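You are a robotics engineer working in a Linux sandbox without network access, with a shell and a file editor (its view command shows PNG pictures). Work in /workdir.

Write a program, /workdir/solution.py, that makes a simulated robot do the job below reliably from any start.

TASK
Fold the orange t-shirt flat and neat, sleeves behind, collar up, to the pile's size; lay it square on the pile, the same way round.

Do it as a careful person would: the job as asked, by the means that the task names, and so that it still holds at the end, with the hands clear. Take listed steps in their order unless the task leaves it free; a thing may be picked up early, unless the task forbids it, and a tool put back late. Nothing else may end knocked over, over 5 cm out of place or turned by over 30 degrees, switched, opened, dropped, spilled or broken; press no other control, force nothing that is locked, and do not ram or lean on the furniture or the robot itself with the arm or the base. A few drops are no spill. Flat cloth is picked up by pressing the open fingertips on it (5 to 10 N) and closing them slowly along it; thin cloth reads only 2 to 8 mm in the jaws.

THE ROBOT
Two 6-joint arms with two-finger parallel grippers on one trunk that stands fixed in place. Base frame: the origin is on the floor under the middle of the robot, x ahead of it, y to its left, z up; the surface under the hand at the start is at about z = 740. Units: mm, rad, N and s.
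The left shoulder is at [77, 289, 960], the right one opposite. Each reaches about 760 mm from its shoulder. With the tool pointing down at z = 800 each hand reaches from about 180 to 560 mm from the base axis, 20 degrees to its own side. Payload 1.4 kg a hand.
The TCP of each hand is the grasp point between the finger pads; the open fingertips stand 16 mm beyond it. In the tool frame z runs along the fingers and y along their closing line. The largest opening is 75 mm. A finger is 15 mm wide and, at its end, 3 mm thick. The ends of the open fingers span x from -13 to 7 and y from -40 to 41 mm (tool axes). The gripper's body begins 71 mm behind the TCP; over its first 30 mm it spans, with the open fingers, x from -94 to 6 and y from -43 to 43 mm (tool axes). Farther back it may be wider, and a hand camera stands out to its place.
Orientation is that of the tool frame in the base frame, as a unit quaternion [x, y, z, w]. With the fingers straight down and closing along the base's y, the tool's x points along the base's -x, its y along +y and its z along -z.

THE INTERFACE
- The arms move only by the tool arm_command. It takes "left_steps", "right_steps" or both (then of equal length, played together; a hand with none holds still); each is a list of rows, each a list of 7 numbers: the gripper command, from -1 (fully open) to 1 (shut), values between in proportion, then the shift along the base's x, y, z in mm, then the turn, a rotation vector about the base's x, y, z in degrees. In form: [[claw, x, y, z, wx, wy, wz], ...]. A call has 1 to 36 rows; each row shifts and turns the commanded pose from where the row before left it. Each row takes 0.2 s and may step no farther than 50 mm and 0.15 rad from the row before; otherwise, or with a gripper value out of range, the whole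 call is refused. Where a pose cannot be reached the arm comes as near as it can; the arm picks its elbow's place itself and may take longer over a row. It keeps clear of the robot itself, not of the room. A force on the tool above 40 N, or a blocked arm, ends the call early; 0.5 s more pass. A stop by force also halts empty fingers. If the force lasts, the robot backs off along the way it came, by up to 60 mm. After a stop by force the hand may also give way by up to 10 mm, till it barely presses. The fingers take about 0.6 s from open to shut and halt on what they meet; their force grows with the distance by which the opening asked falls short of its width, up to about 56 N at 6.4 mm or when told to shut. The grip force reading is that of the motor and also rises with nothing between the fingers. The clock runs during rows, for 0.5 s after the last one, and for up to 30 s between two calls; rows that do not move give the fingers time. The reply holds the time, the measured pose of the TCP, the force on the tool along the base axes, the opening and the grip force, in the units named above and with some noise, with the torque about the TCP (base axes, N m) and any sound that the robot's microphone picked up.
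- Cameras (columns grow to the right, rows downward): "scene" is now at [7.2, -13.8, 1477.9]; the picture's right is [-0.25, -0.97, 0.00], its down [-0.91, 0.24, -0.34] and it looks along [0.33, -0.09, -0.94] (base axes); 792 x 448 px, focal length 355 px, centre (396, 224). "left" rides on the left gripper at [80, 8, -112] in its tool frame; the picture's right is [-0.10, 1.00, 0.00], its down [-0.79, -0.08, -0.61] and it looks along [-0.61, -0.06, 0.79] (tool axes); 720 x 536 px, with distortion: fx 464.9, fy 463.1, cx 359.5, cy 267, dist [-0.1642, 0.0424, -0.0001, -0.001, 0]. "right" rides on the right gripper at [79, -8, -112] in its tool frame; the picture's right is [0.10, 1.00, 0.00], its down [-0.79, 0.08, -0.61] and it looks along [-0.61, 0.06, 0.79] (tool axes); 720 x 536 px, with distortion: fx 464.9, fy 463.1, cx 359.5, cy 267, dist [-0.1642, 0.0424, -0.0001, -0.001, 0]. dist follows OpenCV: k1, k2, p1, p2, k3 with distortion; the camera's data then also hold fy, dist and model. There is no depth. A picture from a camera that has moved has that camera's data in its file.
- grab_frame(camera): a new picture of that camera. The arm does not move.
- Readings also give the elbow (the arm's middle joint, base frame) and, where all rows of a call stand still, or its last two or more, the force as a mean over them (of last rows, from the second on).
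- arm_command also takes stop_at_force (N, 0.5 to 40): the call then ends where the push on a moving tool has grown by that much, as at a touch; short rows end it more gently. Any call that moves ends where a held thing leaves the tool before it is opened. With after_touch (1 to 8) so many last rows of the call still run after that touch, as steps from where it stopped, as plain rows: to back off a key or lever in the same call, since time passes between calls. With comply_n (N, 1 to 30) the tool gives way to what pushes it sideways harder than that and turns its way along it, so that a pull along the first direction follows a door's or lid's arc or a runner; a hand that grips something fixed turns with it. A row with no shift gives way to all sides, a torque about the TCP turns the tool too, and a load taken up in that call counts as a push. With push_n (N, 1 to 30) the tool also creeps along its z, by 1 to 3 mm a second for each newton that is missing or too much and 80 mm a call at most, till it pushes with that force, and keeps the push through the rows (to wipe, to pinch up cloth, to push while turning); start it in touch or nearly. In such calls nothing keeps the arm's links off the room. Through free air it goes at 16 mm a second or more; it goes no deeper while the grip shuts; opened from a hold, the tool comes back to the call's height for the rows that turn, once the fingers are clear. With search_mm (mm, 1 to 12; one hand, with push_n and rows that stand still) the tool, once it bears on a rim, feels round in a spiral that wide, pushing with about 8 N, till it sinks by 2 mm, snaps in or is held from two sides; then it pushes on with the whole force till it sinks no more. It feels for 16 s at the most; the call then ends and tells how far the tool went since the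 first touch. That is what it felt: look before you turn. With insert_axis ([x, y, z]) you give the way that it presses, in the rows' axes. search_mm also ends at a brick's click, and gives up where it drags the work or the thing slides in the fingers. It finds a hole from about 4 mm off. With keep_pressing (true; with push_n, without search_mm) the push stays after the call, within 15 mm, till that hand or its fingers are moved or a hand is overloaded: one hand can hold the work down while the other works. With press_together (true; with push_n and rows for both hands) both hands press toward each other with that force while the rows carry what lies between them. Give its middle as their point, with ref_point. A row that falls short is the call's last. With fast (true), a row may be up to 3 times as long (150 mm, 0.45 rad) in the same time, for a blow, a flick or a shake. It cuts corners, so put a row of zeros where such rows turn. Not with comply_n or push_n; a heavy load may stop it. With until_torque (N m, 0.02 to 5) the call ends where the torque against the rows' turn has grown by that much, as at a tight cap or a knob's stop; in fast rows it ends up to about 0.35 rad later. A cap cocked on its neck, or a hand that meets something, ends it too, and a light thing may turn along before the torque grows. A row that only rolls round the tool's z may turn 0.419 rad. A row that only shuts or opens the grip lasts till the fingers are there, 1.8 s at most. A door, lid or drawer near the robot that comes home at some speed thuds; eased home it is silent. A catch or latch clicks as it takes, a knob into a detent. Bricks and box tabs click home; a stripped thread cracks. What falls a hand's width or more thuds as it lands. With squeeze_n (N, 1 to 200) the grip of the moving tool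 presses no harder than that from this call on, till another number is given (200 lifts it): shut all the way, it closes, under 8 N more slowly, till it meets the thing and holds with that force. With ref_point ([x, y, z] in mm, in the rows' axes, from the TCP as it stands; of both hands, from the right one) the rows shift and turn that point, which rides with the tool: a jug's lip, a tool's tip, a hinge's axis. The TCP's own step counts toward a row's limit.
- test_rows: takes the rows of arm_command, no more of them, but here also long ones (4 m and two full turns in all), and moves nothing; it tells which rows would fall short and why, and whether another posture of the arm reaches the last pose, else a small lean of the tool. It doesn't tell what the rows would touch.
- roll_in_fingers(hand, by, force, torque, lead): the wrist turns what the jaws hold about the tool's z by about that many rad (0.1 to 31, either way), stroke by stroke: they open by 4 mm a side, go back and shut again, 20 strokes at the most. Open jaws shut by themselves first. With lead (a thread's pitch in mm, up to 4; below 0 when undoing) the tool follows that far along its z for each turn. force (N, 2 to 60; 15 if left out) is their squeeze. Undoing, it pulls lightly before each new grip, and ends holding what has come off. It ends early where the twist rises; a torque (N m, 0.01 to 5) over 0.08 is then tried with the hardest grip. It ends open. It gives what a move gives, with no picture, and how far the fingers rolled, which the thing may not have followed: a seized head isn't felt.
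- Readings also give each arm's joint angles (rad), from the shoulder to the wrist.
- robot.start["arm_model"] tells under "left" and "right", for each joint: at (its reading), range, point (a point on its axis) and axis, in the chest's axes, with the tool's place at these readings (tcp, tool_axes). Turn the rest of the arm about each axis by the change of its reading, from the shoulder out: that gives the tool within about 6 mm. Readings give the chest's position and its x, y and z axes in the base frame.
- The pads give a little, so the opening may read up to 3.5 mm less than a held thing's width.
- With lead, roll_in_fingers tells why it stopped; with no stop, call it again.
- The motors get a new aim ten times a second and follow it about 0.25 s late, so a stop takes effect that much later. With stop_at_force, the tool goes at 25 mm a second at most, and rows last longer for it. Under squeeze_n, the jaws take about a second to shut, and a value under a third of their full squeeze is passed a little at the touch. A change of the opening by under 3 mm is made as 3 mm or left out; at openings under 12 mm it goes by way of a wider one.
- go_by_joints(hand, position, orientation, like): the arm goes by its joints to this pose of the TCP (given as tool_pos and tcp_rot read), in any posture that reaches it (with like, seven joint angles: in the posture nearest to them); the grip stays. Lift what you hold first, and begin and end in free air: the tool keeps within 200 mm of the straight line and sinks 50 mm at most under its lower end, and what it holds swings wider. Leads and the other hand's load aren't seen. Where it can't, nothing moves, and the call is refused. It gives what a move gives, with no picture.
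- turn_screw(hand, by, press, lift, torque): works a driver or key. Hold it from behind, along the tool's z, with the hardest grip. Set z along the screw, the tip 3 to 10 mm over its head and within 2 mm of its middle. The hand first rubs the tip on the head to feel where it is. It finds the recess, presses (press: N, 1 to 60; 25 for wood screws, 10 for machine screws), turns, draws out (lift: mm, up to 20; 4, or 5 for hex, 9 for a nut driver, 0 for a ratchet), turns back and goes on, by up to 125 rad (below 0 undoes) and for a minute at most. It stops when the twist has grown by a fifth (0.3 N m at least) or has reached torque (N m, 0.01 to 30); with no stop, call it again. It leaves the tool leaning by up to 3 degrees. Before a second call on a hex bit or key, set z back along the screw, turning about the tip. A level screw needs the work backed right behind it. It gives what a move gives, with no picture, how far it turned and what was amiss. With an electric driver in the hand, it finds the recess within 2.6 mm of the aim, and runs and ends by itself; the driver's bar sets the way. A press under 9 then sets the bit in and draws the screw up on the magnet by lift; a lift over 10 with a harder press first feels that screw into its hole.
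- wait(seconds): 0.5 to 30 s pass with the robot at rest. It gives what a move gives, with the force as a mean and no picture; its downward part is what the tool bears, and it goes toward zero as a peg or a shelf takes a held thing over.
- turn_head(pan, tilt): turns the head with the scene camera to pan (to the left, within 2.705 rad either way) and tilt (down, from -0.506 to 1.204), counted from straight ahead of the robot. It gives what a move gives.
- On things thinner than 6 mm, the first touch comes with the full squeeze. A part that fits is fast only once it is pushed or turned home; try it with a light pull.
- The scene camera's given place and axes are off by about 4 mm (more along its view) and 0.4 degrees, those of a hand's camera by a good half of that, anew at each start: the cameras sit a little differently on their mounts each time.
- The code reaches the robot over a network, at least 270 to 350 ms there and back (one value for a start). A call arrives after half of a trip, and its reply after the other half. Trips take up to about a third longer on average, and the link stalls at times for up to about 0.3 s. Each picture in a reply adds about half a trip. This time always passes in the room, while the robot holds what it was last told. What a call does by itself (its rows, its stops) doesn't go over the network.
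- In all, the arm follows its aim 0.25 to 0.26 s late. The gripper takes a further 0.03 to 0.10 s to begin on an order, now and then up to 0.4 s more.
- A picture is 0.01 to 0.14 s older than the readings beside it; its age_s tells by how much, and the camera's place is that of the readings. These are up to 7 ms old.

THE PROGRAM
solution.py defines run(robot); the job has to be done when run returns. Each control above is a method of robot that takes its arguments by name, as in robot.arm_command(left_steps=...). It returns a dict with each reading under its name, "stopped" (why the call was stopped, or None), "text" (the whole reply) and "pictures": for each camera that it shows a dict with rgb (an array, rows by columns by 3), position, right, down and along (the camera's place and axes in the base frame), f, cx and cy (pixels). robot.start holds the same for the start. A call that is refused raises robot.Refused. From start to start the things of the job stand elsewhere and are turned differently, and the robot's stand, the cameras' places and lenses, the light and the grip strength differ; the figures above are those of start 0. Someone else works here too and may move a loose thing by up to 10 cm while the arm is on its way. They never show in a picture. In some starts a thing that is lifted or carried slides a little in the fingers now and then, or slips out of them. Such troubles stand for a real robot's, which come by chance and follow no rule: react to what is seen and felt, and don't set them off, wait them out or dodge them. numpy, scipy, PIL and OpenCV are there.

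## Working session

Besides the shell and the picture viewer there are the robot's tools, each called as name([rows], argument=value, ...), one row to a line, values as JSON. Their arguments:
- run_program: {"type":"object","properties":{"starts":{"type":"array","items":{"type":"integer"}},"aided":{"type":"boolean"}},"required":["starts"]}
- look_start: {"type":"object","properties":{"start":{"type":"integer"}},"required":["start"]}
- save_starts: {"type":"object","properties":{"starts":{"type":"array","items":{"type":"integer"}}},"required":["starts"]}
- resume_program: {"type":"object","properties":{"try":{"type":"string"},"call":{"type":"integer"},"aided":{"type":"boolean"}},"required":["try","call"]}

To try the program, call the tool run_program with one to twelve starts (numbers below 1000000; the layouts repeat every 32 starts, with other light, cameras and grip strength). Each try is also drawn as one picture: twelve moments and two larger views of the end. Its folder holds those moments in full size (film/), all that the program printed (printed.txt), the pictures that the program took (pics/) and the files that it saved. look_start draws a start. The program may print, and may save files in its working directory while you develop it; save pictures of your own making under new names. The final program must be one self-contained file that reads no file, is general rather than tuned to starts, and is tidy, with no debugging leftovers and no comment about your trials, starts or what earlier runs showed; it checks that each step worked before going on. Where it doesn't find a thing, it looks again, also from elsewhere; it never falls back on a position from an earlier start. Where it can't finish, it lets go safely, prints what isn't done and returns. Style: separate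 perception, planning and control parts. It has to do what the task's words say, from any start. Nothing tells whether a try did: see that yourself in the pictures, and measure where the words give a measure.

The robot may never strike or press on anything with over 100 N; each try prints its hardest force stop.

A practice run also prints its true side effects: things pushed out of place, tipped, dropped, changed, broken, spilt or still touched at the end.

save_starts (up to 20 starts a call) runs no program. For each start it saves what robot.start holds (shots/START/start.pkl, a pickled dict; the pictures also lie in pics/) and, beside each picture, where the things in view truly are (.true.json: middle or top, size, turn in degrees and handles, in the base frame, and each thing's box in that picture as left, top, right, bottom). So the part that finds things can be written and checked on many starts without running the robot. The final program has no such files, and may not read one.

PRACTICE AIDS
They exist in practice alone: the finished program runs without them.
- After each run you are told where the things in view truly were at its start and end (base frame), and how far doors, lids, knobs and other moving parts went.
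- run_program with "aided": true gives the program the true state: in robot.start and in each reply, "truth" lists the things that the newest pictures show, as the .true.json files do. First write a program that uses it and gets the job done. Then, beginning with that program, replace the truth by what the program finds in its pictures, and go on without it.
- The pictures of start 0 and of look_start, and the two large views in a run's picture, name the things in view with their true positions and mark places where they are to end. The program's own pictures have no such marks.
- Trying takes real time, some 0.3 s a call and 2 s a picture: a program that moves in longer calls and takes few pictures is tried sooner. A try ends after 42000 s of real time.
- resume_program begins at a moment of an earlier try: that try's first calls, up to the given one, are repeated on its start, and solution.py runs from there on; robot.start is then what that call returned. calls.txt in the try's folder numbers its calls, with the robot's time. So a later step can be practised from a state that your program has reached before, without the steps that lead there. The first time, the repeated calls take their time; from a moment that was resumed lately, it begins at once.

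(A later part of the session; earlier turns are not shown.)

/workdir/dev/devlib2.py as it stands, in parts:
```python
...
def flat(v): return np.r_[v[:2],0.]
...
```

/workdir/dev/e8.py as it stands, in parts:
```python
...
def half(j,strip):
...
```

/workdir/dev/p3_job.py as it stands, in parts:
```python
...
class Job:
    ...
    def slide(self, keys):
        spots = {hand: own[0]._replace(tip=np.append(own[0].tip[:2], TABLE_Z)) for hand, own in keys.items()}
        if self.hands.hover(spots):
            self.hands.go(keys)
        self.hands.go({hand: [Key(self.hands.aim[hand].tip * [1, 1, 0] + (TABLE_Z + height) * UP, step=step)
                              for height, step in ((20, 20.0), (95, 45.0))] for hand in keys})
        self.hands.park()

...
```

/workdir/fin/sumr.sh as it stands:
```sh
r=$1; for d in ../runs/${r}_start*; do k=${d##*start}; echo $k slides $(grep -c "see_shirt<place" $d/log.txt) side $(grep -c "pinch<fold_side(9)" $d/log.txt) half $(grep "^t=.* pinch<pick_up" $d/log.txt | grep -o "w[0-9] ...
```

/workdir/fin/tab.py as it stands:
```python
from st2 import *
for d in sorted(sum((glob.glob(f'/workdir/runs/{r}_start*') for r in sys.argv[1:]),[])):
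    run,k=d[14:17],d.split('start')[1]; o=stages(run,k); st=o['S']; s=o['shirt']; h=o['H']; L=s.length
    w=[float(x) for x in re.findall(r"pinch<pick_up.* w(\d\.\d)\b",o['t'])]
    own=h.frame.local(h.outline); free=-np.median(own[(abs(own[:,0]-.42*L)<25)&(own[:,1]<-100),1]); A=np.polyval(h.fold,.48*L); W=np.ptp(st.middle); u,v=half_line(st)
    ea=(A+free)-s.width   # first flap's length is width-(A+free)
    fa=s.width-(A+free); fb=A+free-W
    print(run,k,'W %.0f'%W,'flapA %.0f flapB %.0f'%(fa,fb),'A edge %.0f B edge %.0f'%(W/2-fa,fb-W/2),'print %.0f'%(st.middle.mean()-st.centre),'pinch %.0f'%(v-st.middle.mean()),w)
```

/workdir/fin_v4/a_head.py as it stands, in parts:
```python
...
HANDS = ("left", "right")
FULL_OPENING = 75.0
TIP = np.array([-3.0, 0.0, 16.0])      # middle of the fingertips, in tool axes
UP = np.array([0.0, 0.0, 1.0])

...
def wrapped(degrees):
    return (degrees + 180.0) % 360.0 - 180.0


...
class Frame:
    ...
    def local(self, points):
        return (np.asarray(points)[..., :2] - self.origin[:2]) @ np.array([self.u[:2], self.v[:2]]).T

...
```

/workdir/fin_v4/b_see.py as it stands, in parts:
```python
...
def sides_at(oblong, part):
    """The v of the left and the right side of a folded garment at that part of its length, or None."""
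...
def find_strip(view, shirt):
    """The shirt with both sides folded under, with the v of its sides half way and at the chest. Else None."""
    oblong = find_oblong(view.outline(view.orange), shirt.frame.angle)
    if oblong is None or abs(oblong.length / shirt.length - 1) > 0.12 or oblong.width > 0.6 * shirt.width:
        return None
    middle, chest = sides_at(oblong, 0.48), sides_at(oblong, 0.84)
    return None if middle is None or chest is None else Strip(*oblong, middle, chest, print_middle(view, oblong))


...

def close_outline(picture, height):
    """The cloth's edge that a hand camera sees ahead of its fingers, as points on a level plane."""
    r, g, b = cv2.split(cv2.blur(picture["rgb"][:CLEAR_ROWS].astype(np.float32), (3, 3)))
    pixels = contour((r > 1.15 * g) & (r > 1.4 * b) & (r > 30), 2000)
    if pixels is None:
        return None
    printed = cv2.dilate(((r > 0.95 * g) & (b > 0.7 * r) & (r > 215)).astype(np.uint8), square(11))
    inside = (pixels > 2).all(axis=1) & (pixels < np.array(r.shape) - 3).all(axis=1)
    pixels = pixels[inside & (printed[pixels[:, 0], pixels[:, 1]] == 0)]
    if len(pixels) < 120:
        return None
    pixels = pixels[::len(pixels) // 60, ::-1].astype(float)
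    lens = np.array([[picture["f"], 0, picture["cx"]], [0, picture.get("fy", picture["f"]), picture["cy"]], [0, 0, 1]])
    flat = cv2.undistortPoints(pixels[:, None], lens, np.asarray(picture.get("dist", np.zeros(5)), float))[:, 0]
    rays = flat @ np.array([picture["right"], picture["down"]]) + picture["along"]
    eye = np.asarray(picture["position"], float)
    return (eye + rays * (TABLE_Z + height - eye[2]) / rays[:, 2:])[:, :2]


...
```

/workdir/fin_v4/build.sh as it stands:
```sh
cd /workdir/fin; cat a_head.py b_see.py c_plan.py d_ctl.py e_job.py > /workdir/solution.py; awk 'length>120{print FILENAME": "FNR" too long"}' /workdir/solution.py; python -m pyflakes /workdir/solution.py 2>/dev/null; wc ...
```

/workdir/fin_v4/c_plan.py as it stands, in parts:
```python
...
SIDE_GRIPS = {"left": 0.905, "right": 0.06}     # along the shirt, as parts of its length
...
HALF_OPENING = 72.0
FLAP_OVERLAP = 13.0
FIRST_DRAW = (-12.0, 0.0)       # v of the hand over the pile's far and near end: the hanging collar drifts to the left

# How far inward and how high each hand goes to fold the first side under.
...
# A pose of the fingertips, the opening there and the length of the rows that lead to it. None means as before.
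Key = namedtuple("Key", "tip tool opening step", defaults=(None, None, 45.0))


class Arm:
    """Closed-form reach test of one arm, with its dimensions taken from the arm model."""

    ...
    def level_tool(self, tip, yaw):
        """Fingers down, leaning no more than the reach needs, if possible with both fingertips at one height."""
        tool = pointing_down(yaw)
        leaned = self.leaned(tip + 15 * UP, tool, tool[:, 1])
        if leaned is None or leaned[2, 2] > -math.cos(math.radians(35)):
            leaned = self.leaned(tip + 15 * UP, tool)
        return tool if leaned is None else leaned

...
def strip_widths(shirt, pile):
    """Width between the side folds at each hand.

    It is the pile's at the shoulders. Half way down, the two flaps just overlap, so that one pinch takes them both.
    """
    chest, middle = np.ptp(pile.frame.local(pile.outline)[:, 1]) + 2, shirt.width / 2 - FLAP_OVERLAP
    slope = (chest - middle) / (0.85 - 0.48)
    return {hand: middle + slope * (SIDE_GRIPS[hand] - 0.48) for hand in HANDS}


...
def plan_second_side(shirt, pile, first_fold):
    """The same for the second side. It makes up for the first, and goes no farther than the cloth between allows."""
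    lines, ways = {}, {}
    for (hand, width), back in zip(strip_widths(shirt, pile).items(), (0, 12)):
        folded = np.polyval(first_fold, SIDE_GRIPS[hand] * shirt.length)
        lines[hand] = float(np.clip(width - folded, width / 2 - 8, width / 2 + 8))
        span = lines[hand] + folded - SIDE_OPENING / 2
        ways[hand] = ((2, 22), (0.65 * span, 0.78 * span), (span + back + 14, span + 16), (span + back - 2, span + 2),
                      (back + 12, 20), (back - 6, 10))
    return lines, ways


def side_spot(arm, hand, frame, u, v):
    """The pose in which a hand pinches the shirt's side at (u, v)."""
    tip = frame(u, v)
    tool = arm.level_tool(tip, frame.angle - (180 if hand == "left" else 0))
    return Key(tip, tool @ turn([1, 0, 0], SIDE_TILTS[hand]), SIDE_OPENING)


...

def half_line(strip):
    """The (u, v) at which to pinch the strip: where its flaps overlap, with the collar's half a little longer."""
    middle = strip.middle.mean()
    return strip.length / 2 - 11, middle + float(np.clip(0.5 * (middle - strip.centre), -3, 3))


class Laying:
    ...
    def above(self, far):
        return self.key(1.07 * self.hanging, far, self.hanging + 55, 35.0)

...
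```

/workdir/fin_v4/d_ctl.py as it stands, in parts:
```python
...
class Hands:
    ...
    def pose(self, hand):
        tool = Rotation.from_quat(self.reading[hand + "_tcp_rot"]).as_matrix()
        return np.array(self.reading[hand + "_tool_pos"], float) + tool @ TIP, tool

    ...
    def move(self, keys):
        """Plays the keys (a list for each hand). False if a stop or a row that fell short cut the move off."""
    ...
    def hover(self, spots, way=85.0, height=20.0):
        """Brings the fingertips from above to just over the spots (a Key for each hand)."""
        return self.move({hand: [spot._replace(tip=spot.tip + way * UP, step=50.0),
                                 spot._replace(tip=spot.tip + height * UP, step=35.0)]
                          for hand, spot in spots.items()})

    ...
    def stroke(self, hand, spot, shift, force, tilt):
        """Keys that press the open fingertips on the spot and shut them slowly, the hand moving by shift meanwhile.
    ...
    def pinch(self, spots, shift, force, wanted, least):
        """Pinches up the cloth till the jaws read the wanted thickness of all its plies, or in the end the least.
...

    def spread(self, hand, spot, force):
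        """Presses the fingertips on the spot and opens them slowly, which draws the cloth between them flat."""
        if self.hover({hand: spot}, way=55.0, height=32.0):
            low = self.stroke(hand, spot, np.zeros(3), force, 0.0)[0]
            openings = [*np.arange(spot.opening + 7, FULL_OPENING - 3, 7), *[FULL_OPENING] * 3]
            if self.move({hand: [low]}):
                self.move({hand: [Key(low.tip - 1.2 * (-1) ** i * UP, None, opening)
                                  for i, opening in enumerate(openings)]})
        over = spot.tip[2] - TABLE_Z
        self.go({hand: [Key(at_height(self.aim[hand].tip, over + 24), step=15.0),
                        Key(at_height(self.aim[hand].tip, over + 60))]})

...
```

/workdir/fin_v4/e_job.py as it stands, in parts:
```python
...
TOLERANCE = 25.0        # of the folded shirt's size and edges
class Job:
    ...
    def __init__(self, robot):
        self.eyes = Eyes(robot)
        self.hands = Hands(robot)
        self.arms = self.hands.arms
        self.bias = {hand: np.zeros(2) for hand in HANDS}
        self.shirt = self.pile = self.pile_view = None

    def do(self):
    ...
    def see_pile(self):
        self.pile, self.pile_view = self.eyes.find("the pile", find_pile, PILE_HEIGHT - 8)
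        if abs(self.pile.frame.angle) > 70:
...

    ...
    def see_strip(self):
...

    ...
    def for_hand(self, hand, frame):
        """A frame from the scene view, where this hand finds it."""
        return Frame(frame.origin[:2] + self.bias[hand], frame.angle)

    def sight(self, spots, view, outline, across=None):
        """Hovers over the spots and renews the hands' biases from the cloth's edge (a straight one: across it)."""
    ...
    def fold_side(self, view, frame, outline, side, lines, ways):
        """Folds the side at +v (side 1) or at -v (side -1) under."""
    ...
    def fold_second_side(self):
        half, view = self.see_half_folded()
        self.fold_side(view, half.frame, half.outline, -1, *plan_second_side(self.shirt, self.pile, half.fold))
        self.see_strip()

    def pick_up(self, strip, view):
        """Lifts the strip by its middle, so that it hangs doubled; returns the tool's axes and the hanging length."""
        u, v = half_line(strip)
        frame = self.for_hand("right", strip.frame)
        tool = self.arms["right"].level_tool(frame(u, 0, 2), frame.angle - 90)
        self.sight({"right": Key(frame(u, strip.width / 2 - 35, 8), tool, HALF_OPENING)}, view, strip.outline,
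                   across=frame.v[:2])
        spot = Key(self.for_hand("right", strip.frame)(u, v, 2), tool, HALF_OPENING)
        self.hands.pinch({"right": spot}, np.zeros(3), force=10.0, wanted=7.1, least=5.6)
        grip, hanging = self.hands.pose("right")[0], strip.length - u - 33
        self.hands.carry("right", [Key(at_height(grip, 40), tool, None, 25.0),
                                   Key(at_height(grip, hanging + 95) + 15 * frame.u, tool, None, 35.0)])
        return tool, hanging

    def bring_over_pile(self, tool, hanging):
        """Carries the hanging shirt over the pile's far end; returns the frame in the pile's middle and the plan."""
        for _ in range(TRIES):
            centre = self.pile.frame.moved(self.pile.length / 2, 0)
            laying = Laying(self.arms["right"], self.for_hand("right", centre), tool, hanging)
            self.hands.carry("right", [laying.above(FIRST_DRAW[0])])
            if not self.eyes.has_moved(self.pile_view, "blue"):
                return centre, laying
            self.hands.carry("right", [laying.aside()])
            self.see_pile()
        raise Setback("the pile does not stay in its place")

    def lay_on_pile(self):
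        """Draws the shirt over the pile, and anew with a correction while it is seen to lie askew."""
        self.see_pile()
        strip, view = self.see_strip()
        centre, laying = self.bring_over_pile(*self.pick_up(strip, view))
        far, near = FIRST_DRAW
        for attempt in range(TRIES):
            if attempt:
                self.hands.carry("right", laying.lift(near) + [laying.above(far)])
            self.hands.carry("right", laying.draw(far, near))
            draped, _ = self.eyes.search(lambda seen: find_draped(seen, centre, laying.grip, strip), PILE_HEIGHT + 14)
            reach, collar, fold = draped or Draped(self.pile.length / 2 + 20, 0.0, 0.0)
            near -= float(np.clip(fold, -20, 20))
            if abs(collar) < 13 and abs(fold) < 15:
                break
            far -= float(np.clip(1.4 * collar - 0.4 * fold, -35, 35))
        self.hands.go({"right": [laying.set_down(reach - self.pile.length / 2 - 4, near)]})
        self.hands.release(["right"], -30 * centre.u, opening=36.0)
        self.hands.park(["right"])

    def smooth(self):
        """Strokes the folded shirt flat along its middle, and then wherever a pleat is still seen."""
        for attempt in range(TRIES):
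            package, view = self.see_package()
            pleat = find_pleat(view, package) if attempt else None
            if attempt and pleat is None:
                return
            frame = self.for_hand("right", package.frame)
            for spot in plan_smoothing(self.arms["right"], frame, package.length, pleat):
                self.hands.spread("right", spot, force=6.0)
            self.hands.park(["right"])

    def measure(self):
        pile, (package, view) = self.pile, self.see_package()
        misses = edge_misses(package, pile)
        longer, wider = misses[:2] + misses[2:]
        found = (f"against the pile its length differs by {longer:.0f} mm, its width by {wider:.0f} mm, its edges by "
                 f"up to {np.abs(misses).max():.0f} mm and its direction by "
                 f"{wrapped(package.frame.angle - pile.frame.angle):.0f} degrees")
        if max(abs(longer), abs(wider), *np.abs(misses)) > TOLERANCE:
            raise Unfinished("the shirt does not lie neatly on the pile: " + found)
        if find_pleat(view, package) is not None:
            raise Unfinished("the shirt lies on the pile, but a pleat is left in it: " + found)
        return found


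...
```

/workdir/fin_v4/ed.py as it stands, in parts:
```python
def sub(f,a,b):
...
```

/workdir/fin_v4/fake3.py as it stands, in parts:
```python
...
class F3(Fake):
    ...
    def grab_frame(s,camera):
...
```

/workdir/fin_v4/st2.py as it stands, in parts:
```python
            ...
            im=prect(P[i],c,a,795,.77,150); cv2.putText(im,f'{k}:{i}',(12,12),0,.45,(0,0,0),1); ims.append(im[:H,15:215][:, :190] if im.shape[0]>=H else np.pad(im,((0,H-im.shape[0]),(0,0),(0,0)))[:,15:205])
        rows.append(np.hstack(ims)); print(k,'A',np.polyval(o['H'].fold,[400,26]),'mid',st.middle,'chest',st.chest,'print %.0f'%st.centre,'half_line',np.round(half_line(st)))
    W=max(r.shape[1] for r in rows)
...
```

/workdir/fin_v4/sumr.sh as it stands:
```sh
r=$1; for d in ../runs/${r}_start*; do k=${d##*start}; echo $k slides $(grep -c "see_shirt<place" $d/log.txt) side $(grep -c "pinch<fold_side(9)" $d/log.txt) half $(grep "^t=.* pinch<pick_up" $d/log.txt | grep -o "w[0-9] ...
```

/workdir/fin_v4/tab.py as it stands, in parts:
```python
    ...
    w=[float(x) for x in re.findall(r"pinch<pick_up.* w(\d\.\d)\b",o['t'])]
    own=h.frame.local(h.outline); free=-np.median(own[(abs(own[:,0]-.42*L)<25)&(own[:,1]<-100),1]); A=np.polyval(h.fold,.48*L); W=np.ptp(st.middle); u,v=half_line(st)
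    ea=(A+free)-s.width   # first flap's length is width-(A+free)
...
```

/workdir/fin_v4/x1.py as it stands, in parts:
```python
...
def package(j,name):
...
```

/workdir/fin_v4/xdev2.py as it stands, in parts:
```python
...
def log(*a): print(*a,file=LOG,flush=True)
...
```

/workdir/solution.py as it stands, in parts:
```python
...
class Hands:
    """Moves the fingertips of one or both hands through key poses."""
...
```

View /tmp/s2.png

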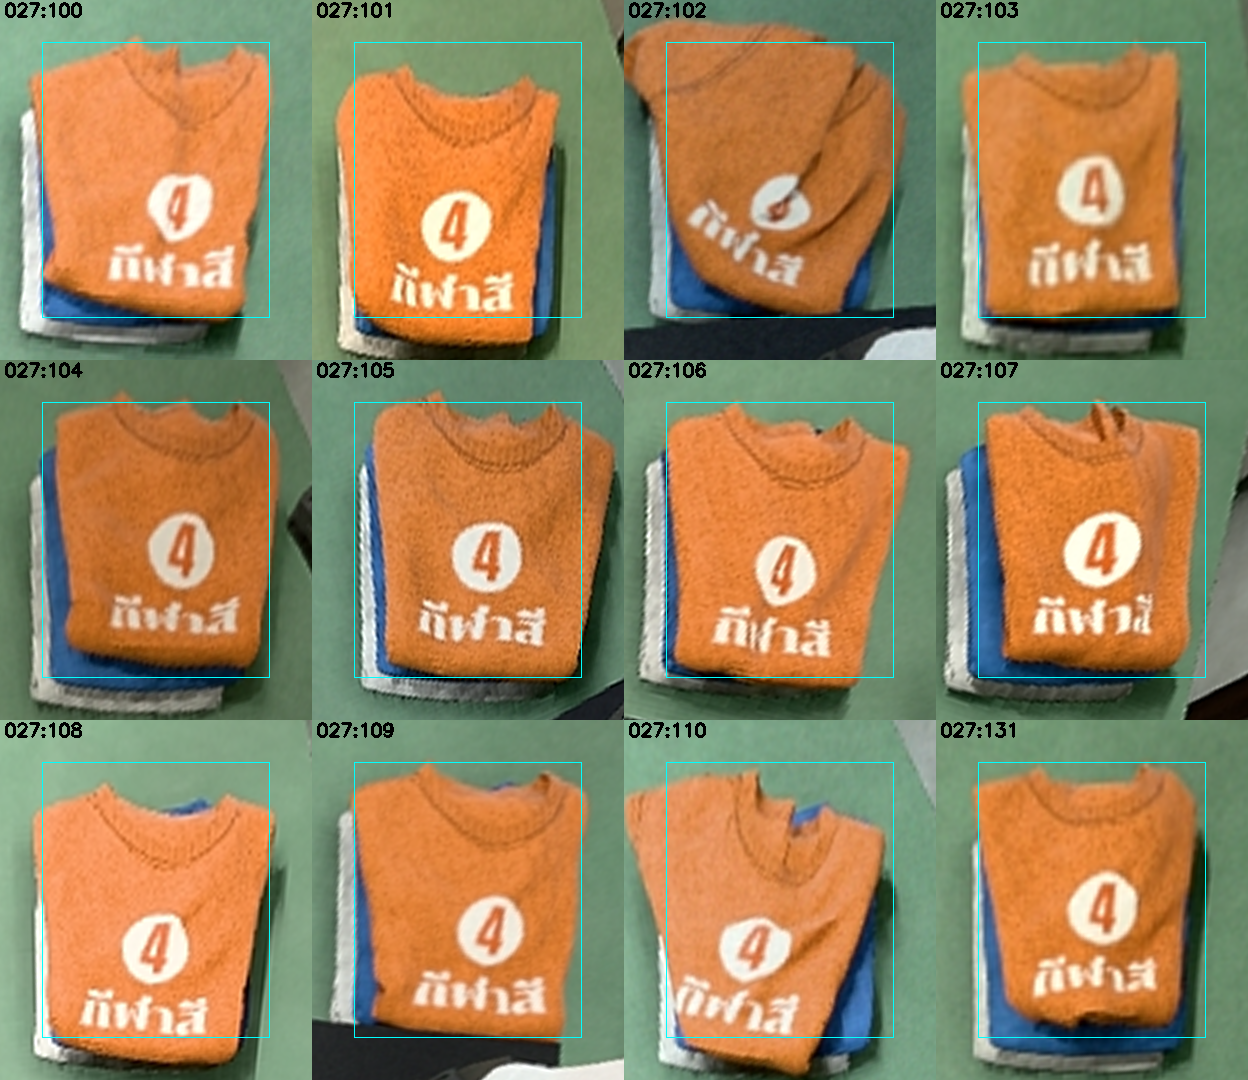

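```bash
cd /workdir/fin; cat > /tmp/e.py <<'EOF'
from ed import sub
sub('c_plan.py','''FLAP_OVERLAP = 13.0
FIRST_DRAW = (-12.0, 0.0)       # v of the hand over the pile's far and near end: the hanging collar drifts to the left
''','''HALF_WAY = 0.48
FLAP_OVERLAP = 14.0
COLLAR_DRIFT = 12.0     # how far to the left of the hand the hanging collar comes down
''')
sub('c_plan.py','''Key = namedtuple("Key", "tip tool opening step", defaults=(None, None, 45.0))
''','''Key = namedtuple("Key", "tip tool opening step", defaults=(None, None, 45.0))

# Where the strip is pinched, how far that is to the left of its middle, and by how much it is first gathered there.
Pick = namedtuple("Pick", "u v offset gather")
''')
sub('c_plan.py','''    slope = (chest - middle) / (0.85 - 0.48)
    return {hand: middle + slope * (SIDE_GRIPS[hand] - 0.48) for hand in HANDS}''','''    slope = (chest - middle) / (0.85 - HALF_WAY)
    return {hand: middle + slope * (SIDE_GRIPS[hand] - HALF_WAY) for hand in HANDS}''')
sub('c_plan.py','''    for (hand, width), back in zip(strip_widths(shirt, pile).items(), (0, 12)):
        folded = np.polyval(first_fold, SIDE_GRIPS[hand] * shirt.length)
        lines[hand] = float(np.clip(width - folded, width / 2 - 8, width / 2 + 8))
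''','''    for (hand, width), gain, back in zip(strip_widths(shirt, pile).items(), (0.5, 1.15), (0, 12)):
        folded = np.polyval(first_fold, SIDE_GRIPS[hand] * shirt.length)
        lines[hand] = width / 2 + float(np.clip(gain * (width / 2 - folded), -8, 8))
''')
sub('c_plan.py','''def half_line(strip):
    """The (u, v) at which to pinch the strip: where its flaps overlap, with the collar's half a little longer."""
    middle = strip.middle.mean()
    return strip.length / 2 - 11, middle + float(np.clip(0.5 * (middle - strip.centre), -3, 3))
''','''def plan_pick(shirt, strip, first_fold):
    """Where to pinch the strip: the collar's half a little longer, as near to the middle as still takes both flaps.

    Where the flaps meet follows from the first fold's line and from the print. If they hardly overlap, the strip is
    gathered a little.
    """
    width, middle = np.ptp(strip.middle), strip.middle.mean()
    seam = (2 * (np.polyval(first_fold, HALF_WAY * shirt.length) - width / 2 + 1) + middle - strip.centre) / 3
    overlap = shirt.width - 2 * width
    gather = min(18 - overlap, 18) if overlap < 11 else 0.0
    spare = max((overlap + gather) / 2 - 8, 0)
    offset = float(np.clip(seam - np.clip(seam, -spare, spare), -9, 9))
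    return Pick(strip.length / 2 - 11, middle + offset, offset, gather)
''')
sub('d_ctl.py','''    def spread(self, hand, spot, force):
        """Presses the fingertips on the spot and opens them slowly, which draws the cloth between them flat."""
        if self.hover({hand: spot}, way=55.0, height=32.0):
            low = self.stroke(hand, spot, np.zeros(3), force, 0.0)[0]
            openings = [*np.arange(spot.opening + 7, FULL_OPENING - 3, 7), *[FULL_OPENING] * 3]
''','''    def slide(self, hand, spot, opening, force):
        """Presses the fingertips on the spot and slides them to the opening, to spread the cloth or to gather it."""
        if self.hover({hand: spot}, way=55.0, height=32.0):
            low = self.stroke(hand, spot, np.zeros(3), force, 0.0)[0]
            step = math.copysign(7, opening - spot.opening)
            openings = [*np.arange(spot.opening + step, opening - 3 / 7 * step, step), *[opening] * 3]
''')
sub('d_ctl.py','''                self.move({hand: [Key(low.tip - 1.2 * (-1) ** i * UP, None, opening)
                                  for i, opening in enumerate(openings)]})
        over''','''                self.move({hand: [Key(low.tip - 1.2 * (-1) ** i * UP, None, own) for i, own in enumerate(openings)]})
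        over''')
sub('e_job.py','''        self.shirt = self.pile = self.pile_view = None
''','''        self.shirt = self.first_fold = self.pile = self.pile_view = None
''')
sub('e_job.py','''        self.fold_side(view, half.frame, half.outline, -1, *plan_second_side(self.shirt, self.pile, half.fold))
''','''        self.first_fold = half.fold
        self.fold_side(view, half.frame, half.outline, -1, *plan_second_side(self.shirt, self.pile, half.fold))
''')
sub('e_job.py','''    def pick_up(self, strip, view):
        """Lifts the strip by its middle, so that it hangs doubled; returns the tool's axes and the hanging length."""
        u, v = half_line(strip)
        frame = self.for_hand("right", strip.frame)
        tool = self.arms["right"].level_tool(frame(u, 0, 2), frame.angle - 90)
        self.sight({"right": Key(frame(u, strip.width / 2 - 35, 8), tool, HALF_OPENING)}, view, strip.outline,
                   across=frame.v[:2])
        spot = Key(self.for_hand("right", strip.frame)(u, v, 2), tool, HALF_OPENING)
        self.hands.pinch({"right": spot}, np.zeros(3), force=10.0, wanted=7.1, least=5.6)
        grip, hanging = self.hands.pose("right")[0], strip.length - u - 33
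''','''    def pick_up(self, strip, view, pick):
        """Lifts the strip by its middle, so that it hangs doubled; returns the tool's axes and the hanging length."""
        arm, frame = self.arms["right"], self.for_hand("right", strip.frame)
        tool = arm.level_tool(frame(pick.u, 0, 2), frame.angle - 90)
        self.sight({"right": Key(frame(pick.u, strip.width / 2 - 35, 8), tool, HALF_OPENING)}, view, strip.outline,
                   across=frame.v[:2])
        frame = self.for_hand("right", strip.frame)
        if pick.gather:
            astride = side_spot(arm, "right", frame, pick.u, pick.v)._replace(opening=HALF_OPENING)
            self.hands.slide("right", astride, HALF_OPENING - pick.gather, force=9.0)
        spot = Key(frame(pick.u, pick.v, 2), tool, HALF_OPENING)
        self.hands.pinch({"right": spot}, np.zeros(3), force=10.0, wanted=7.1, least=5.6)
        grip, hanging = self.hands.pose("right")[0], strip.length - pick.u - 33
''')
sub('e_job.py','''    def bring_over_pile(self, tool, hanging):''','''    def bring_over_pile(self, tool, hanging, far):''')
sub('e_job.py','''[laying.above(FIRST_DRAW[0])]''','''[laying.above(far)]''')
sub('e_job.py','''        """Draws the shirt over the pile, and anew with a correction while it is seen to lie askew."""
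        self.see_pile()
        strip, view = self.see_strip()
        centre, laying = self.bring_over_pile(*self.pick_up(strip, view))
        far, near = FIRST_DRAW
''','''        """Draws the shirt over the pile, and anew with a correction while it is seen to lie askew.

        A grip that is not firm may lose a flap at a new lift, so more is put up with then.
        """
        self.see_pile()
        strip, view = self.see_strip()
        pick = plan_pick(self.shirt, strip, self.first_fold)
        far, near = -COLLAR_DRIFT - pick.offset / 2, pick.offset
        centre, laying = self.bring_over_pile(*self.pick_up(strip, view, pick), far)
''')
sub('e_job.py','''            if abs(collar) < 13 and abs(fold) < 15:
''','''            if max(abs(collar) + 2, abs(fold)) < (15 if self.hands.width("right") > 6.9 else 24):
''')
sub('e_job.py','''self.hands.spread("right", spot, force=6.0)''','''self.hands.slide("right", spot, FULL_OPENING, force=6.0)''')
sub('e_job.py','''        found = (f"against the pile its length differs by {longer:.0f} mm, its width by {wider:.0f} mm, its edges by "
                 f"up to {np.abs(misses).max():.0f} mm and its direction by "
                 f"{wrapped(package.frame.angle - pile.frame.angle):.0f} degrees")
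        if max(abs(longer), abs(wider), *np.abs(misses)) > TOLERANCE:
''','''        askew, filled = wrapped(package.frame.angle - pile.frame.angle), fullness(package)
        found = (f"against the pile its length differs by {longer:.0f} mm, its width by {wider:.0f} mm, its edges by "
                 f"up to {np.abs(misses).max():.0f} mm and its direction by {askew:.0f} degrees; "
                 f"it fills {filled:.0%} of its rectangle")
        if max(abs(longer), abs(wider), *np.abs(misses)) > TOLERANCE or abs(askew) > 10 or filled < 0.77:
''')
sub('b_see.py','''def close_outline(picture, height):''','''def fullness(oblong):
    """The share of the rectangle round a folded garment that it fills."""
    own = oblong.frame.local(oblong.outline).astype(np.float32)
    return cv2.contourArea(own) / np.prod(np.ptp(own, axis=0))


def close_outline(picture, height):''')
sub('b_see.py','''sides_at(oblong, 0.48), sides_at''','''sides_at(oblong, HALF_WAY), sides_at''')
sub('c_plan.py','''HALF_WAY = 0.48
''','')
sub('a_head.py','''FULL_OPENING = 75.0
''','''FULL_OPENING = 75.0
HALF_WAY = 0.48                        # where the shirt is folded in half, as a part of its length from the hem
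''')
EOF
PYTHONPATH=. python /tmp/e.py && bash build.sh && python fake3.py 021 18; grep -n half_line *.py | cut -c1-80
```

```text
1152 /workdir/solution.py
The shirt is folded and lies on the pile: against the pile its length differs by -5 mm, its width by 3 mm, its edges by up to 5 mm and its direction by -2 degrees; it fills 83% of its rectangle
18 time 158 calls 55
cal.py:9:    pile=find_pile(View(load(P[o['strip']-1]),34)); cen=pile.frame.move
cal2.py:12:    st=o['S']; pile=find_pile(View(load(P[o['strip']]),34)); cen=pile
hang.py:7:    pile=o['pile']; centre=pile.frame.moved(pile.length/2,0); st=o['S'
press.py:14:    ims=[View(load(o['P'][o['strip']]),8).patch(st.frame,u,v).astype
r2.py:20:    o=stages(run,k); C=o['C']; st=o['S']; pile=o['pile']; u,v=half_line
r5.py:10:    r=[st.centre,n[1]-far[:,1].mean(),np.ptp(far[:,1]),np.ptp(near[:,1]
seq.py:10:    im=np.hstack(ims); rows.append(im); print(k,'mid',o['S'].middle,'c
st2.py:23:        rows.append(np.hstack(ims)); print(k,'A',np.polyval(o['H'].fol
t_fold.py:8:    hanging=S.length-half_line(S)[0]-33; grip=27-hanging/2
t_fold.py:12:    print(k,'pile seen at',F.local(centre.origin),'draped',[np.arra
tab.py:5:    own=h.frame.local(h.outline); free=-np.median(own[(abs(own[:,0]-.42
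tries.py:7:    print(run,k,'W %.0f pinch %.0f'%(np.ptp(st.middle),half_line(st)[
```

```bash
cd /workdir/fin; sed -i "s/'half_line',np.round(half_line(st))/'pick',np.round(plan_pick(o['shirt'],st,o['H'].fold))/" st2.py; sed -i "s/u,v=half_line(st)/u,v=plan_pick(s,st,h.fold)[:2]/" tab.py
cat > xw.py <<'EOF'

FLAP_OVERLAP=5.0
_pp=plan_pick
def plan_pick(shirt,strip,fold):
    p=_pp(shirt,strip,fold); log('pick W %.0f S %.0f chest %.0f'%(np.ptp(strip.middle),shirt.width,np.ptp(strip.chest)),np.array(p)); return p
_pinch=Hands.pinch
def pinch(self,spots,shift,force,wanted,least):
    if wanted>5:
        self.hover(spots,way=45.0); self.robot.grab_frame(camera='right')
    _pinch(self,spots,shift,force,wanted,least)
    if wanted>5: self.robot.grab_frame(camera='right')
Hands.pinch=pinch
EOF
bash build.sh; cat xdev2.py xw.py >> ../solution.py; python fake3.py 021 18; grep -c . log.txt; grep pick\  log.txt
```

```text
1152 /workdir/solution.py
The shirt is folded and lies on the pile: against the pile its length differs by -5 mm, its width by 3 mm, its edges by up to 5 mm and its direction by -2 degrees; it fills 83% of its rectangle
18 time 160 calls 56
85
pick W 156 S 335 chest 175 [208.   0.  -0.   0.]
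```

run_program(starts=[79,80,81,82,83,84,85,86,87,88,89,90], aided=true)

```text
start 79: the program ran to its end; ended at 171 s after 86 calls; force stops 0; side effects: none; picture: runs/032_start79/film.png
truly, at the start (base frame, mm): orange t-shirt middle [501.0, 125.0, 742.0], its own corners (two of the hem, then the upper outer ends) [[269.0, 290.0, 742.0], [271.0, -43.0, 742.0], [618.0, -127.0, 743.0], [614.0, 378.0, 743.0]], the middle of its top edge [704.0, 126.0, 742.0], 100% lying open; folded blue t-shirt middle [437.0, -388.0, 771.0], turned -96.0 degrees; folded white t-shirt middle [436.0, -390.0, 750.0], turned -98.0 degrees
truly, at the end (base frame, mm): orange t-shirt middle [430.0, -389.0, 794.0], its own corners (two of the hem, then the upper outer ends) [[519.0, -390.0, 791.0], [503.0, -398.0, 789.0], [503.0, -327.0, 799.0], [479.0, -448.0, 796.0]], the middle of its top edge [539.0, -413.0, 800.0], 26% lying open; folded blue t-shirt middle [437.0, -388.0, 771.0], turned -96.0 degrees; folded white t-shirt middle [436.0, -390.0, 750.0], turned -98.0 degrees
The shirt is folded and lies on the pile: against the pile its length differs by 5 mm, its width by -1 mm, its edges by up to 7 mm and its direction by -3 degrees; it fills 87% of its rectangle

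start 80: the program ran to its end; ended at 166 s after 87 calls; force stops 0; side effects: none; picture: runs/032_start80/film.png
truly, at the start (base frame, mm): orange t-shirt middle [462.0, 126.0, 742.0], its own corners (two of the hem, then the upper outer ends) [[201.0, 240.0, 742.0], [271.0, -85.0, 742.0], [627.0, -96.0, 743.0], [521.0, 397.0, 743.0]], the middle of its top edge [660.0, 169.0, 742.0], 100% lying open; folded blue t-shirt middle [321.0, -301.0, 771.0], turned -78.0 degrees; folded white t-shirt middle [320.0, -292.0, 750.0], turned -80.0 degrees
truly, at the end (base frame, mm): orange t-shirt middle [315.0, -304.0, 794.0], its own corners (two of the hem, then the upper outer ends) [[405.0, -275.0, 793.0], [392.0, -305.0, 790.0], [374.0, -240.0, 801.0], [383.0, -331.0, 792.0]], the middle of its top edge [430.0, -291.0, 790.0], 28% lying open; folded blue t-shirt middle [321.0, -301.0, 771.0], turned -78.0 degrees; folded white t-shirt middle [320.0, -292.0, 750.0], turned -80.0 degrees
The shirt is folded and lies on the pile: against the pile its length differs by 13 mm, its width by 10 mm, its edges by up to 10 mm and its direction by -4 degrees; it fills 85% of its rectangle

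start 81: the program ran to its end; ended at 213 s after 102 calls; force stops 0; side effects: none; picture: runs/032_start81/film.png
truly, at the start (base frame, mm): orange t-shirt middle [461.0, 68.0, 742.0], its own corners (two of the hem, then the upper outer ends) [[258.0, 268.0, 742.0], [207.0, -61.0, 742.0], [536.0, -199.0, 743.0], [613.0, 300.0, 743.0]], the middle of its top edge [662.0, 37.0, 742.0], 100% lying open; folded blue t-shirt middle [331.0, -351.0, 771.0], turned -116.0 degrees; folded white t-shirt middle [330.0, -342.0, 750.0], turned -119.0 degrees
truly, at the end (base frame, mm): orange t-shirt middle [324.0, -333.0, 792.0], its own corners (two of the hem, then the upper outer ends) [[447.0, -350.0, 800.0], [364.0, -392.0, 791.0], [384.0, -339.0, 797.0], [465.0, -353.0, 770.0]], the middle of its top edge [390.0, -412.0, 801.0], 30% lying open; folded blue t-shirt middle [331.0, -351.0, 771.0], turned -116.0 degrees; folded white t-shirt middle [330.0, -342.0, 750.0], turned -119.0 degrees
truly, parts that move: washing machine start button slides from 0 (shut) to 2 (open) mm: -0 at the start, -0 to -0 on the way, -0 at the end
Not done: the shirt does not lie neatly on the pile: against the pile its length differs by 40 mm, its width by 47 mm, its edges by up to 37 mm and its direction by -3 degrees; it fills 66% of its rectangle

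start 82: the program ran to its end; ended at 172 s after 87 calls; force stops 0; side effects: none; picture: runs/032_start82/film.png
truly, at the start (base frame, mm): orange t-shirt middle [434.0, -56.0, 742.0], its own corners (two of the hem, then the upper outer ends) [[206.0, 114.0, 742.0], [200.0, -219.0, 742.0], [544.0, -311.0, 743.0], [553.0, 194.0, 743.0]], the middle of its top edge [637.0, -60.0, 742.0], 100% lying open; folded blue t-shirt middle [405.0, -476.0, 771.0], turned -113.0 degrees; folded white t-shirt middle [403.0, -467.0, 750.0], turned -115.0 degrees
truly, at the end (base frame, mm): orange t-shirt middle [392.0, -458.0, 794.0], its own corners (two of the hem, then the upper outer ends) [[468.0, -476.0, 793.0], [469.0, -496.0, 791.0], [461.0, -446.0, 799.0], [453.0, -524.0, 793.0]], the middle of its top edge [498.0, -506.0, 783.0], 29% lying open; folded blue t-shirt middle [405.0, -476.0, 771.0], turned -113.0 degrees; folded white t-shirt middle [403.0, -467.0, 750.0], turned -115.0 degrees
The shirt is folded and lies on the pile: against the pile its length differs by 5 mm, its width by 20 mm, its edges by up to 24 mm and its direction by 2 degrees; it fills 81% of its rectangle

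start 83: the program ran to its end; ended at 162 s after 81 calls; force stops 0; side effects: none; picture: runs/032_start83/film.png
truly, at the start (base frame, mm): orange t-shirt middle [404.0, 3.0, 742.0], its own corners (two of the hem, then the upper outer ends) [[172.0, 168.0, 742.0], [173.0, -165.0, 742.0], [520.0, -249.0, 743.0], [518.0, 256.0, 743.0]], the middle of its top edge [607.0, 4.0, 742.0], 100% lying open; folded blue t-shirt middle [302.0, -484.0, 771.0], turned -81.0 degrees; folded white t-shirt middle [302.0, -475.0, 750.0], turned -84.0 degrees
truly, at the end (base frame, mm): orange t-shirt middle [292.0, -488.0, 794.0], its own corners (two of the hem, then the upper outer ends) [[377.0, -489.0, 786.0], [353.0, -504.0, 793.0], [363.0, -429.0, 793.0], [355.0, -525.0, 795.0]], the middle of its top edge [408.0, -456.0, 783.0], 29% lying open; folded blue t-shirt middle [302.0, -484.0, 771.0], turned -81.0 degrees; folded white t-shirt middle [302.0, -475.0, 750.0], turned -84.0 degrees
The shirt is folded and lies on the pile: against the pile its length differs by 14 mm, its width by 23 mm, its edges by up to 19 mm and its direction by 2 degrees; it fills 83% of its rectangle

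start 84: the program ran to its end; ended at 170 s after 84 calls; force stops 0; side effects: none; picture: runs/032_start84/film.png
truly, at the start (base frame, mm): orange t-shirt middle [441.0, 71.0, 742.0], its own corners (two of the hem, then the upper outer ends) [[221.0, 252.0, 742.0], [199.0, -80.0, 742.0], [539.0, -189.0, 743.0], [572.0, 315.0, 743.0]], the middle of its top edge [644.0, 57.0, 742.0], 100% lying open; folded blue t-shirt middle [411.0, -372.0, 771.0], turned -66.0 degrees; folded white t-shirt middle [408.0, -371.0, 750.0], turned -69.0 degrees
truly, at the end (base frame, mm): orange t-shirt middle [395.0, -364.0, 796.0], its own corners (two of the hem, then the upper outer ends) [[476.0, -323.0, 797.0], [475.0, -329.0, 794.0], [427.0, -296.0, 806.0], [466.0, -381.0, 800.0]], the middle of its top edge [501.0, -341.0, 788.0], 25% lying open; folded blue t-shirt middle [409.0, -369.0, 771.0], turned -69.0 degrees; folded white t-shirt middle [407.0, -366.0, 750.0], turned -71.0 degrees
truly, parts that move: washing machine start button slides from 0 (shut) to 2 (open) mm: -0 at the start, -0 to -0 on the way, -0 at the end
The shirt is folded and lies on the pile: against the pile its length differs by 10 mm, its width by -1 mm, its edges by up to 8 mm and its direction by -6 degrees; it fills 88% of its rectangle

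start 85: the program ran to its end; ended at 129 s after 68 calls; force stops 0; side effects: none; picture: runs/032_start85/film.png
truly, at the start (base frame, mm): orange t-shirt middle [463.0, 86.0, 742.0], its own corners (two of the hem, then the upper outer ends) [[307.0, 324.0, 742.0], [187.0, 14.0, 742.0], [479.0, -191.0, 743.0], [661.0, 280.0, 743.0]], the middle of its top edge [652.0, 12.0, 742.0], 100% lying open; folded blue t-shirt middle [414.0, -378.0, 771.0], turned -103.0 degrees; folded white t-shirt middle [412.0, -376.0, 750.0], turned -106.0 degrees
truly, at the end (base frame, mm): orange t-shirt middle [410.0, -390.0, 795.0], its own corners (two of the hem, then the upper outer ends) [[504.0, -413.0, 790.0], [488.0, -446.0, 791.0], [485.0, -364.0, 800.0], [448.0, -441.0, 792.0]], the middle of its top edge [518.0, -403.0, 789.0], 26% lying open; folded blue t-shirt middle [414.0, -378.0, 771.0], turned -103.0 degrees; folded white t-shirt middle [412.0, -376.0, 750.0], turned -106.0 degrees
truly, parts that move: washing machine start button slides from 0 (shut) to 2 (open) mm: -0 at the start, -0 to -0 on the way, -0 at the end
The shirt is folded and lies on the pile: against the pile its length differs by -4 mm, its width by 9 mm, its edges by up to 17 mm and its direction by -2 degrees; it fills 85% of its rectangle

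start 86: the program ran to its end; ended at 186 s after 93 calls; force stops 0; side effects: none; picture: runs/032_start86/film.png
truly, at the start (base frame, mm): orange t-shirt middle [449.0, 69.0, 742.0], its own corners (two of the hem, then the upper outer ends) [[246.0, 269.0, 742.0], [195.0, -60.0, 742.0], [524.0, -198.0, 743.0], [601.0, 301.0, 743.0]], the middle of its top edge [650.0, 38.0, 742.0], 100% lying open; folded blue t-shirt middle [321.0, -323.0, 771.0], turned -84.0 degrees; folded white t-shirt middle [321.0, -316.0, 750.0], turned -87.0 degrees
truly, at the end (base frame, mm): orange t-shirt middle [315.0, -319.0, 795.0], its own corners (two of the hem, then the upper outer ends) [[399.0, -283.0, 794.0], [396.0, -315.0, 792.0], [374.0, -255.0, 803.0], [368.0, -360.0, 791.0]], the middle of its top edge [424.0, -310.0, 783.0], 26% lying open; folded blue t-shirt middle [321.0, -323.0, 771.0], turned -84.0 degrees; folded white t-shirt middle [321.0, -316.0, 750.0], turned -87.0 degrees
truly, parts that move: washing machine start button slides from 0 (shut) to 2 (open) mm: -0 at the start, -0 to -0 on the way, -0 at the end
The shirt is folded and lies on the pile: against the pile its length differs by 7 mm, its width by 1 mm, its edges by up to 10 mm and its direction by 3 degrees; it fills 87% of its rectangle

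start 87: the program ran to its end; ended at 166 s after 86 calls; force stops 0; side effects: none; picture: runs/032_start87/film.png
truly, at the start (base frame, mm): orange t-shirt middle [565.0, 100.0, 742.0], its own corners (two of the hem, then the upper outer ends) [[336.0, 270.0, 742.0], [331.0, -63.0, 742.0], [676.0, -154.0, 743.0], [683.0, 351.0, 743.0]], the middle of its top edge [768.0, 97.0, 742.0], 100% lying open; folded blue t-shirt middle [519.0, -370.0, 771.0], turned -103.0 degrees; folded white t-shirt middle [517.0, -369.0, 750.0], turned -105.0 degrees
truly, at the end (base frame, mm): orange t-shirt middle [509.0, -363.0, 795.0], its own corners (two of the hem, then the upper outer ends) [[607.0, -379.0, 791.0], [597.0, -387.0, 790.0], [568.0, -323.0, 801.0], [537.0, -416.0, 794.0]], the middle of its top edge [606.0, -403.0, 785.0], 25% lying open; folded blue t-shirt middle [519.0, -370.0, 771.0], turned -103.0 degrees; folded white t-shirt middle [517.0, -369.0, 750.0], turned -105.0 degrees
The shirt is folded and lies on the pile: against the pile its length differs by 2 mm, its width by 2 mm, its edges by up to 3 mm and its direction by -4 degrees; it fills 87% of its rectangle

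start 88: the program ran to its end; ended at 183 s after 95 calls; force stops 0; side effects: none; picture: runs/032_start88/film.png
truly, at the start (base frame, mm): orange t-shirt middle [471.0, 95.0, 742.0], its own corners (two of the hem, then the upper outer ends) [[231.0, 249.0, 742.0], [249.0, -84.0, 742.0], [599.0, -151.0, 743.0], [572.0, 353.0, 743.0]], the middle of its top edge [674.0, 106.0, 742.0], 100% lying open; folded blue t-shirt middle [413.0, -346.0, 771.0], turned -94.0 degrees; folded white t-shirt middle [411.0, -346.0, 750.0], turned -97.0 degrees
truly, at the end (base frame, mm): orange t-shirt middle [413.0, -353.0, 795.0], its own corners (two of the hem, then the upper outer ends) [[533.0, -381.0, 783.0], [480.0, -358.0, 798.0], [476.0, -327.0, 799.0], [529.0, -352.0, 783.0]], the middle of its top edge [503.0, -384.0, 787.0], 27% lying open; folded blue t-shirt middle [413.0, -347.0, 771.0], turned -93.0 degrees; folded white t-shirt middle [411.0, -347.0, 750.0], turned -96.0 degrees
Not done: the shirt does not lie neatly on the pile: against the pile its length differs by 9 mm, its width by 33 mm, its edges by up to 23 mm and its direction by 1 degrees; it fills 73% of its rectangle

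start 89: the program ran to its end; ended at 197 s after 95 calls; force stops 0; side effects: none; picture: runs/032_start89/film.png
truly, at the start (base frame, mm): orange t-shirt middle [434.0, 24.0, 742.0], its own corners (two of the hem, then the upper outer ends) [[230.0, 223.0, 742.0], [180.0, -106.0, 742.0], [510.0, -243.0, 743.0], [585.0, 256.0, 743.0]], the middle of its top edge [635.0, -7.0, 742.0], 100% lying open; folded blue t-shirt middle [324.0, -404.0, 771.0], turned -107.0 degrees; folded white t-shirt middle [322.0, -400.0, 750.0], turned -109.0 degrees
truly, at the end (base frame, mm): orange t-shirt middle [318.0, -405.0, 795.0], its own corners (two of the hem, then the upper outer ends) [[398.0, -428.0, 792.0], [384.0, -453.0, 793.0], [395.0, -362.0, 801.0], [374.0, -456.0, 796.0]], the middle of its top edge [426.0, -452.0, 789.0], 27% lying open; folded blue t-shirt middle [324.0, -404.0, 771.0], turned -107.0 degrees; folded white t-shirt middle [322.0, -400.0, 750.0], turned -109.0 degrees
The shirt is folded and lies on the pile: against the pile its length differs by 11 mm, its width by 5 mm, its edges by up to 12 mm and its direction by 0 degrees; it fills 86% of its rectangle

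start 90: the program ran to its end; ended at 123 s after 69 calls; force stops 0; side effects: none; picture: runs/032_start90/film.png
truly, at the start (base frame, mm): orange t-shirt middle [463.0, 97.0, 742.0], its own corners (two of the hem, then the upper outer ends) [[217.0, 241.0, 742.0], [249.0, -90.0, 742.0], [602.0, -143.0, 743.0], [553.0, 360.0, 743.0]], the middle of its top edge [665.0, 117.0, 742.0], 100% lying open; folded blue t-shirt middle [390.0, -316.0, 771.0], turned -76.0 degrees; folded white t-shirt middle [389.0, -307.0, 750.0], turned -78.0 degrees
truly, at the end (base frame, mm): orange t-shirt middle [376.0, -310.0, 796.0], its own corners (two of the hem, then the upper outer ends) [[462.0, -274.0, 792.0], [467.0, -300.0, 798.0], [406.0, -230.0, 794.0], [442.0, -300.0, 797.0]], the middle of its top edge [478.0, -281.0, 783.0], 26% lying open; folded blue t-shirt middle [390.0, -316.0, 771.0], turned -76.0 degrees; folded white t-shirt middle [389.0, -307.0, 750.0], turned -78.0 degrees
The shirt is folded and lies on the pile: against the pile its length differs by 8 mm, its width by 10 mm, its edges by up to 20 mm and its direction by 5 degrees; it fills 85% of its rectangle
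```

```bash
cd /workdir/fin; bash sumr.sh 032 | cut -d' ' -f1,6- ; grep -h "^pick " ../runs/032_start*/log.txt; python tab.py 032; cd ../dev; python sh4.py "[('032',k,-1,795) for k in range(79,91)]" /tmp/s2.png
```

```text
79 half hang w7.0 w6.8 w6.5 w6.5 draws 1
80 half hang w6.6 w6.5 w6.5 w6.5 draws 1
81 half hang w4.3 w4.3 w3.9 w3.9 w3.9 w4.3 draws 2
82 half hang w7.0 w6.7 w6.7 w6.7 draws 1
83 half hang w6.3 w6.3 w6.0 w6.0 draws 1
84 half hang w7.6 w7.3 w7.3 w7.0 w7.0 w7.0 draws 2
85 half hang w7.6 w7.3 w7.3 w7.3 draws 1
86 half hang w7.4 w7.0 w7.0 w7.0 w7.0 w7.0 draws 2
87 half hang w6.8 w6.6 w6.6 w6.6 draws 1
88 half hang w6.5 w6.1 w6.0 w6.0 draws 1
89 half hang w6.9 w6.2 w6.1 w6.1 draws 1
90 half hang w7.1 w6.9 w6.9 w6.9 draws 1
pick W 157 S 334 chest 177 [210.   3.   2.   0.]
pick W 166 S 331 chest 181 [208.  -1.  -1.  18.]
pick W 180 S 332 chest 193 [209.  -3.  -3.  18.]
pick W 168 S 335 chest 186 [210.  -7.  -7.  18.]
pick W 166 S 332 chest 185 [210.  -4.  -4.  18.]
pick W 164 S 332 chest 176 [210.  -4.  -4.  13.]
pick W 155 S 328 chest 184 [207.  -7.  -7.   0.]
pick W 167 S 326 chest 183 [209.   2.   2.  18.]
pick W 159 S 328 chest 177 [209.   2.   2.   8.]
pick W 170 S 328 chest 191 [207.  -6.  -7.  18.]
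pick W 168 S 325 chest 176 [208.  -1.  -2.  18.]
pick W 159 S 330 chest 175 [209.  -2.  -2.   0.]
032 79 W 157 flapA 84 flapB 93 A edge -6 B edge 14 print 1 pinch 2 []
032 80 W 166 flapA 85 flapB 81 A edge -2 B edge -2 print -1 pinch -1 []
032 81 W 180 flapA 84 flapB 69 A edge 6 B edge -21 print 6 pinch -3 []
032 82 W 168 flapA 88 flapB 78 A edge -4 B edge -6 print -10 pinch -7 []
032 83 W 166 flapA 88 flapB 78 A edge -5 B edge -6 print -9 pinch -4 []
032 84 W 164 flapA 89 flapB 80 A edge -7 B edge -2 print -6 pinch -4 []
032 85 W 155 flapA 93 flapB 81 A edge -15 B edge 3 print -11 pinch -7 []
032 86 W 167 flapA 75 flapB 84 A edge 8 B edge 0 print -2 pinch 2 []
032 87 W 159 flapA 81 flapB 88 A edge -2 B edge 8 print 0 pinch 2 []
032 88 W 170 flapA 90 flapB 69 A edge -4 B edge -16 print -2 pinch -7 []
032 89 W 168 flapA 81 flapB 76 A edge 4 B edge -8 print 0 pinch -2 []
032 90 W 159 flapA 86 flapB 85 A edge -6 B edge 5 print -3 pinch -2 []
```

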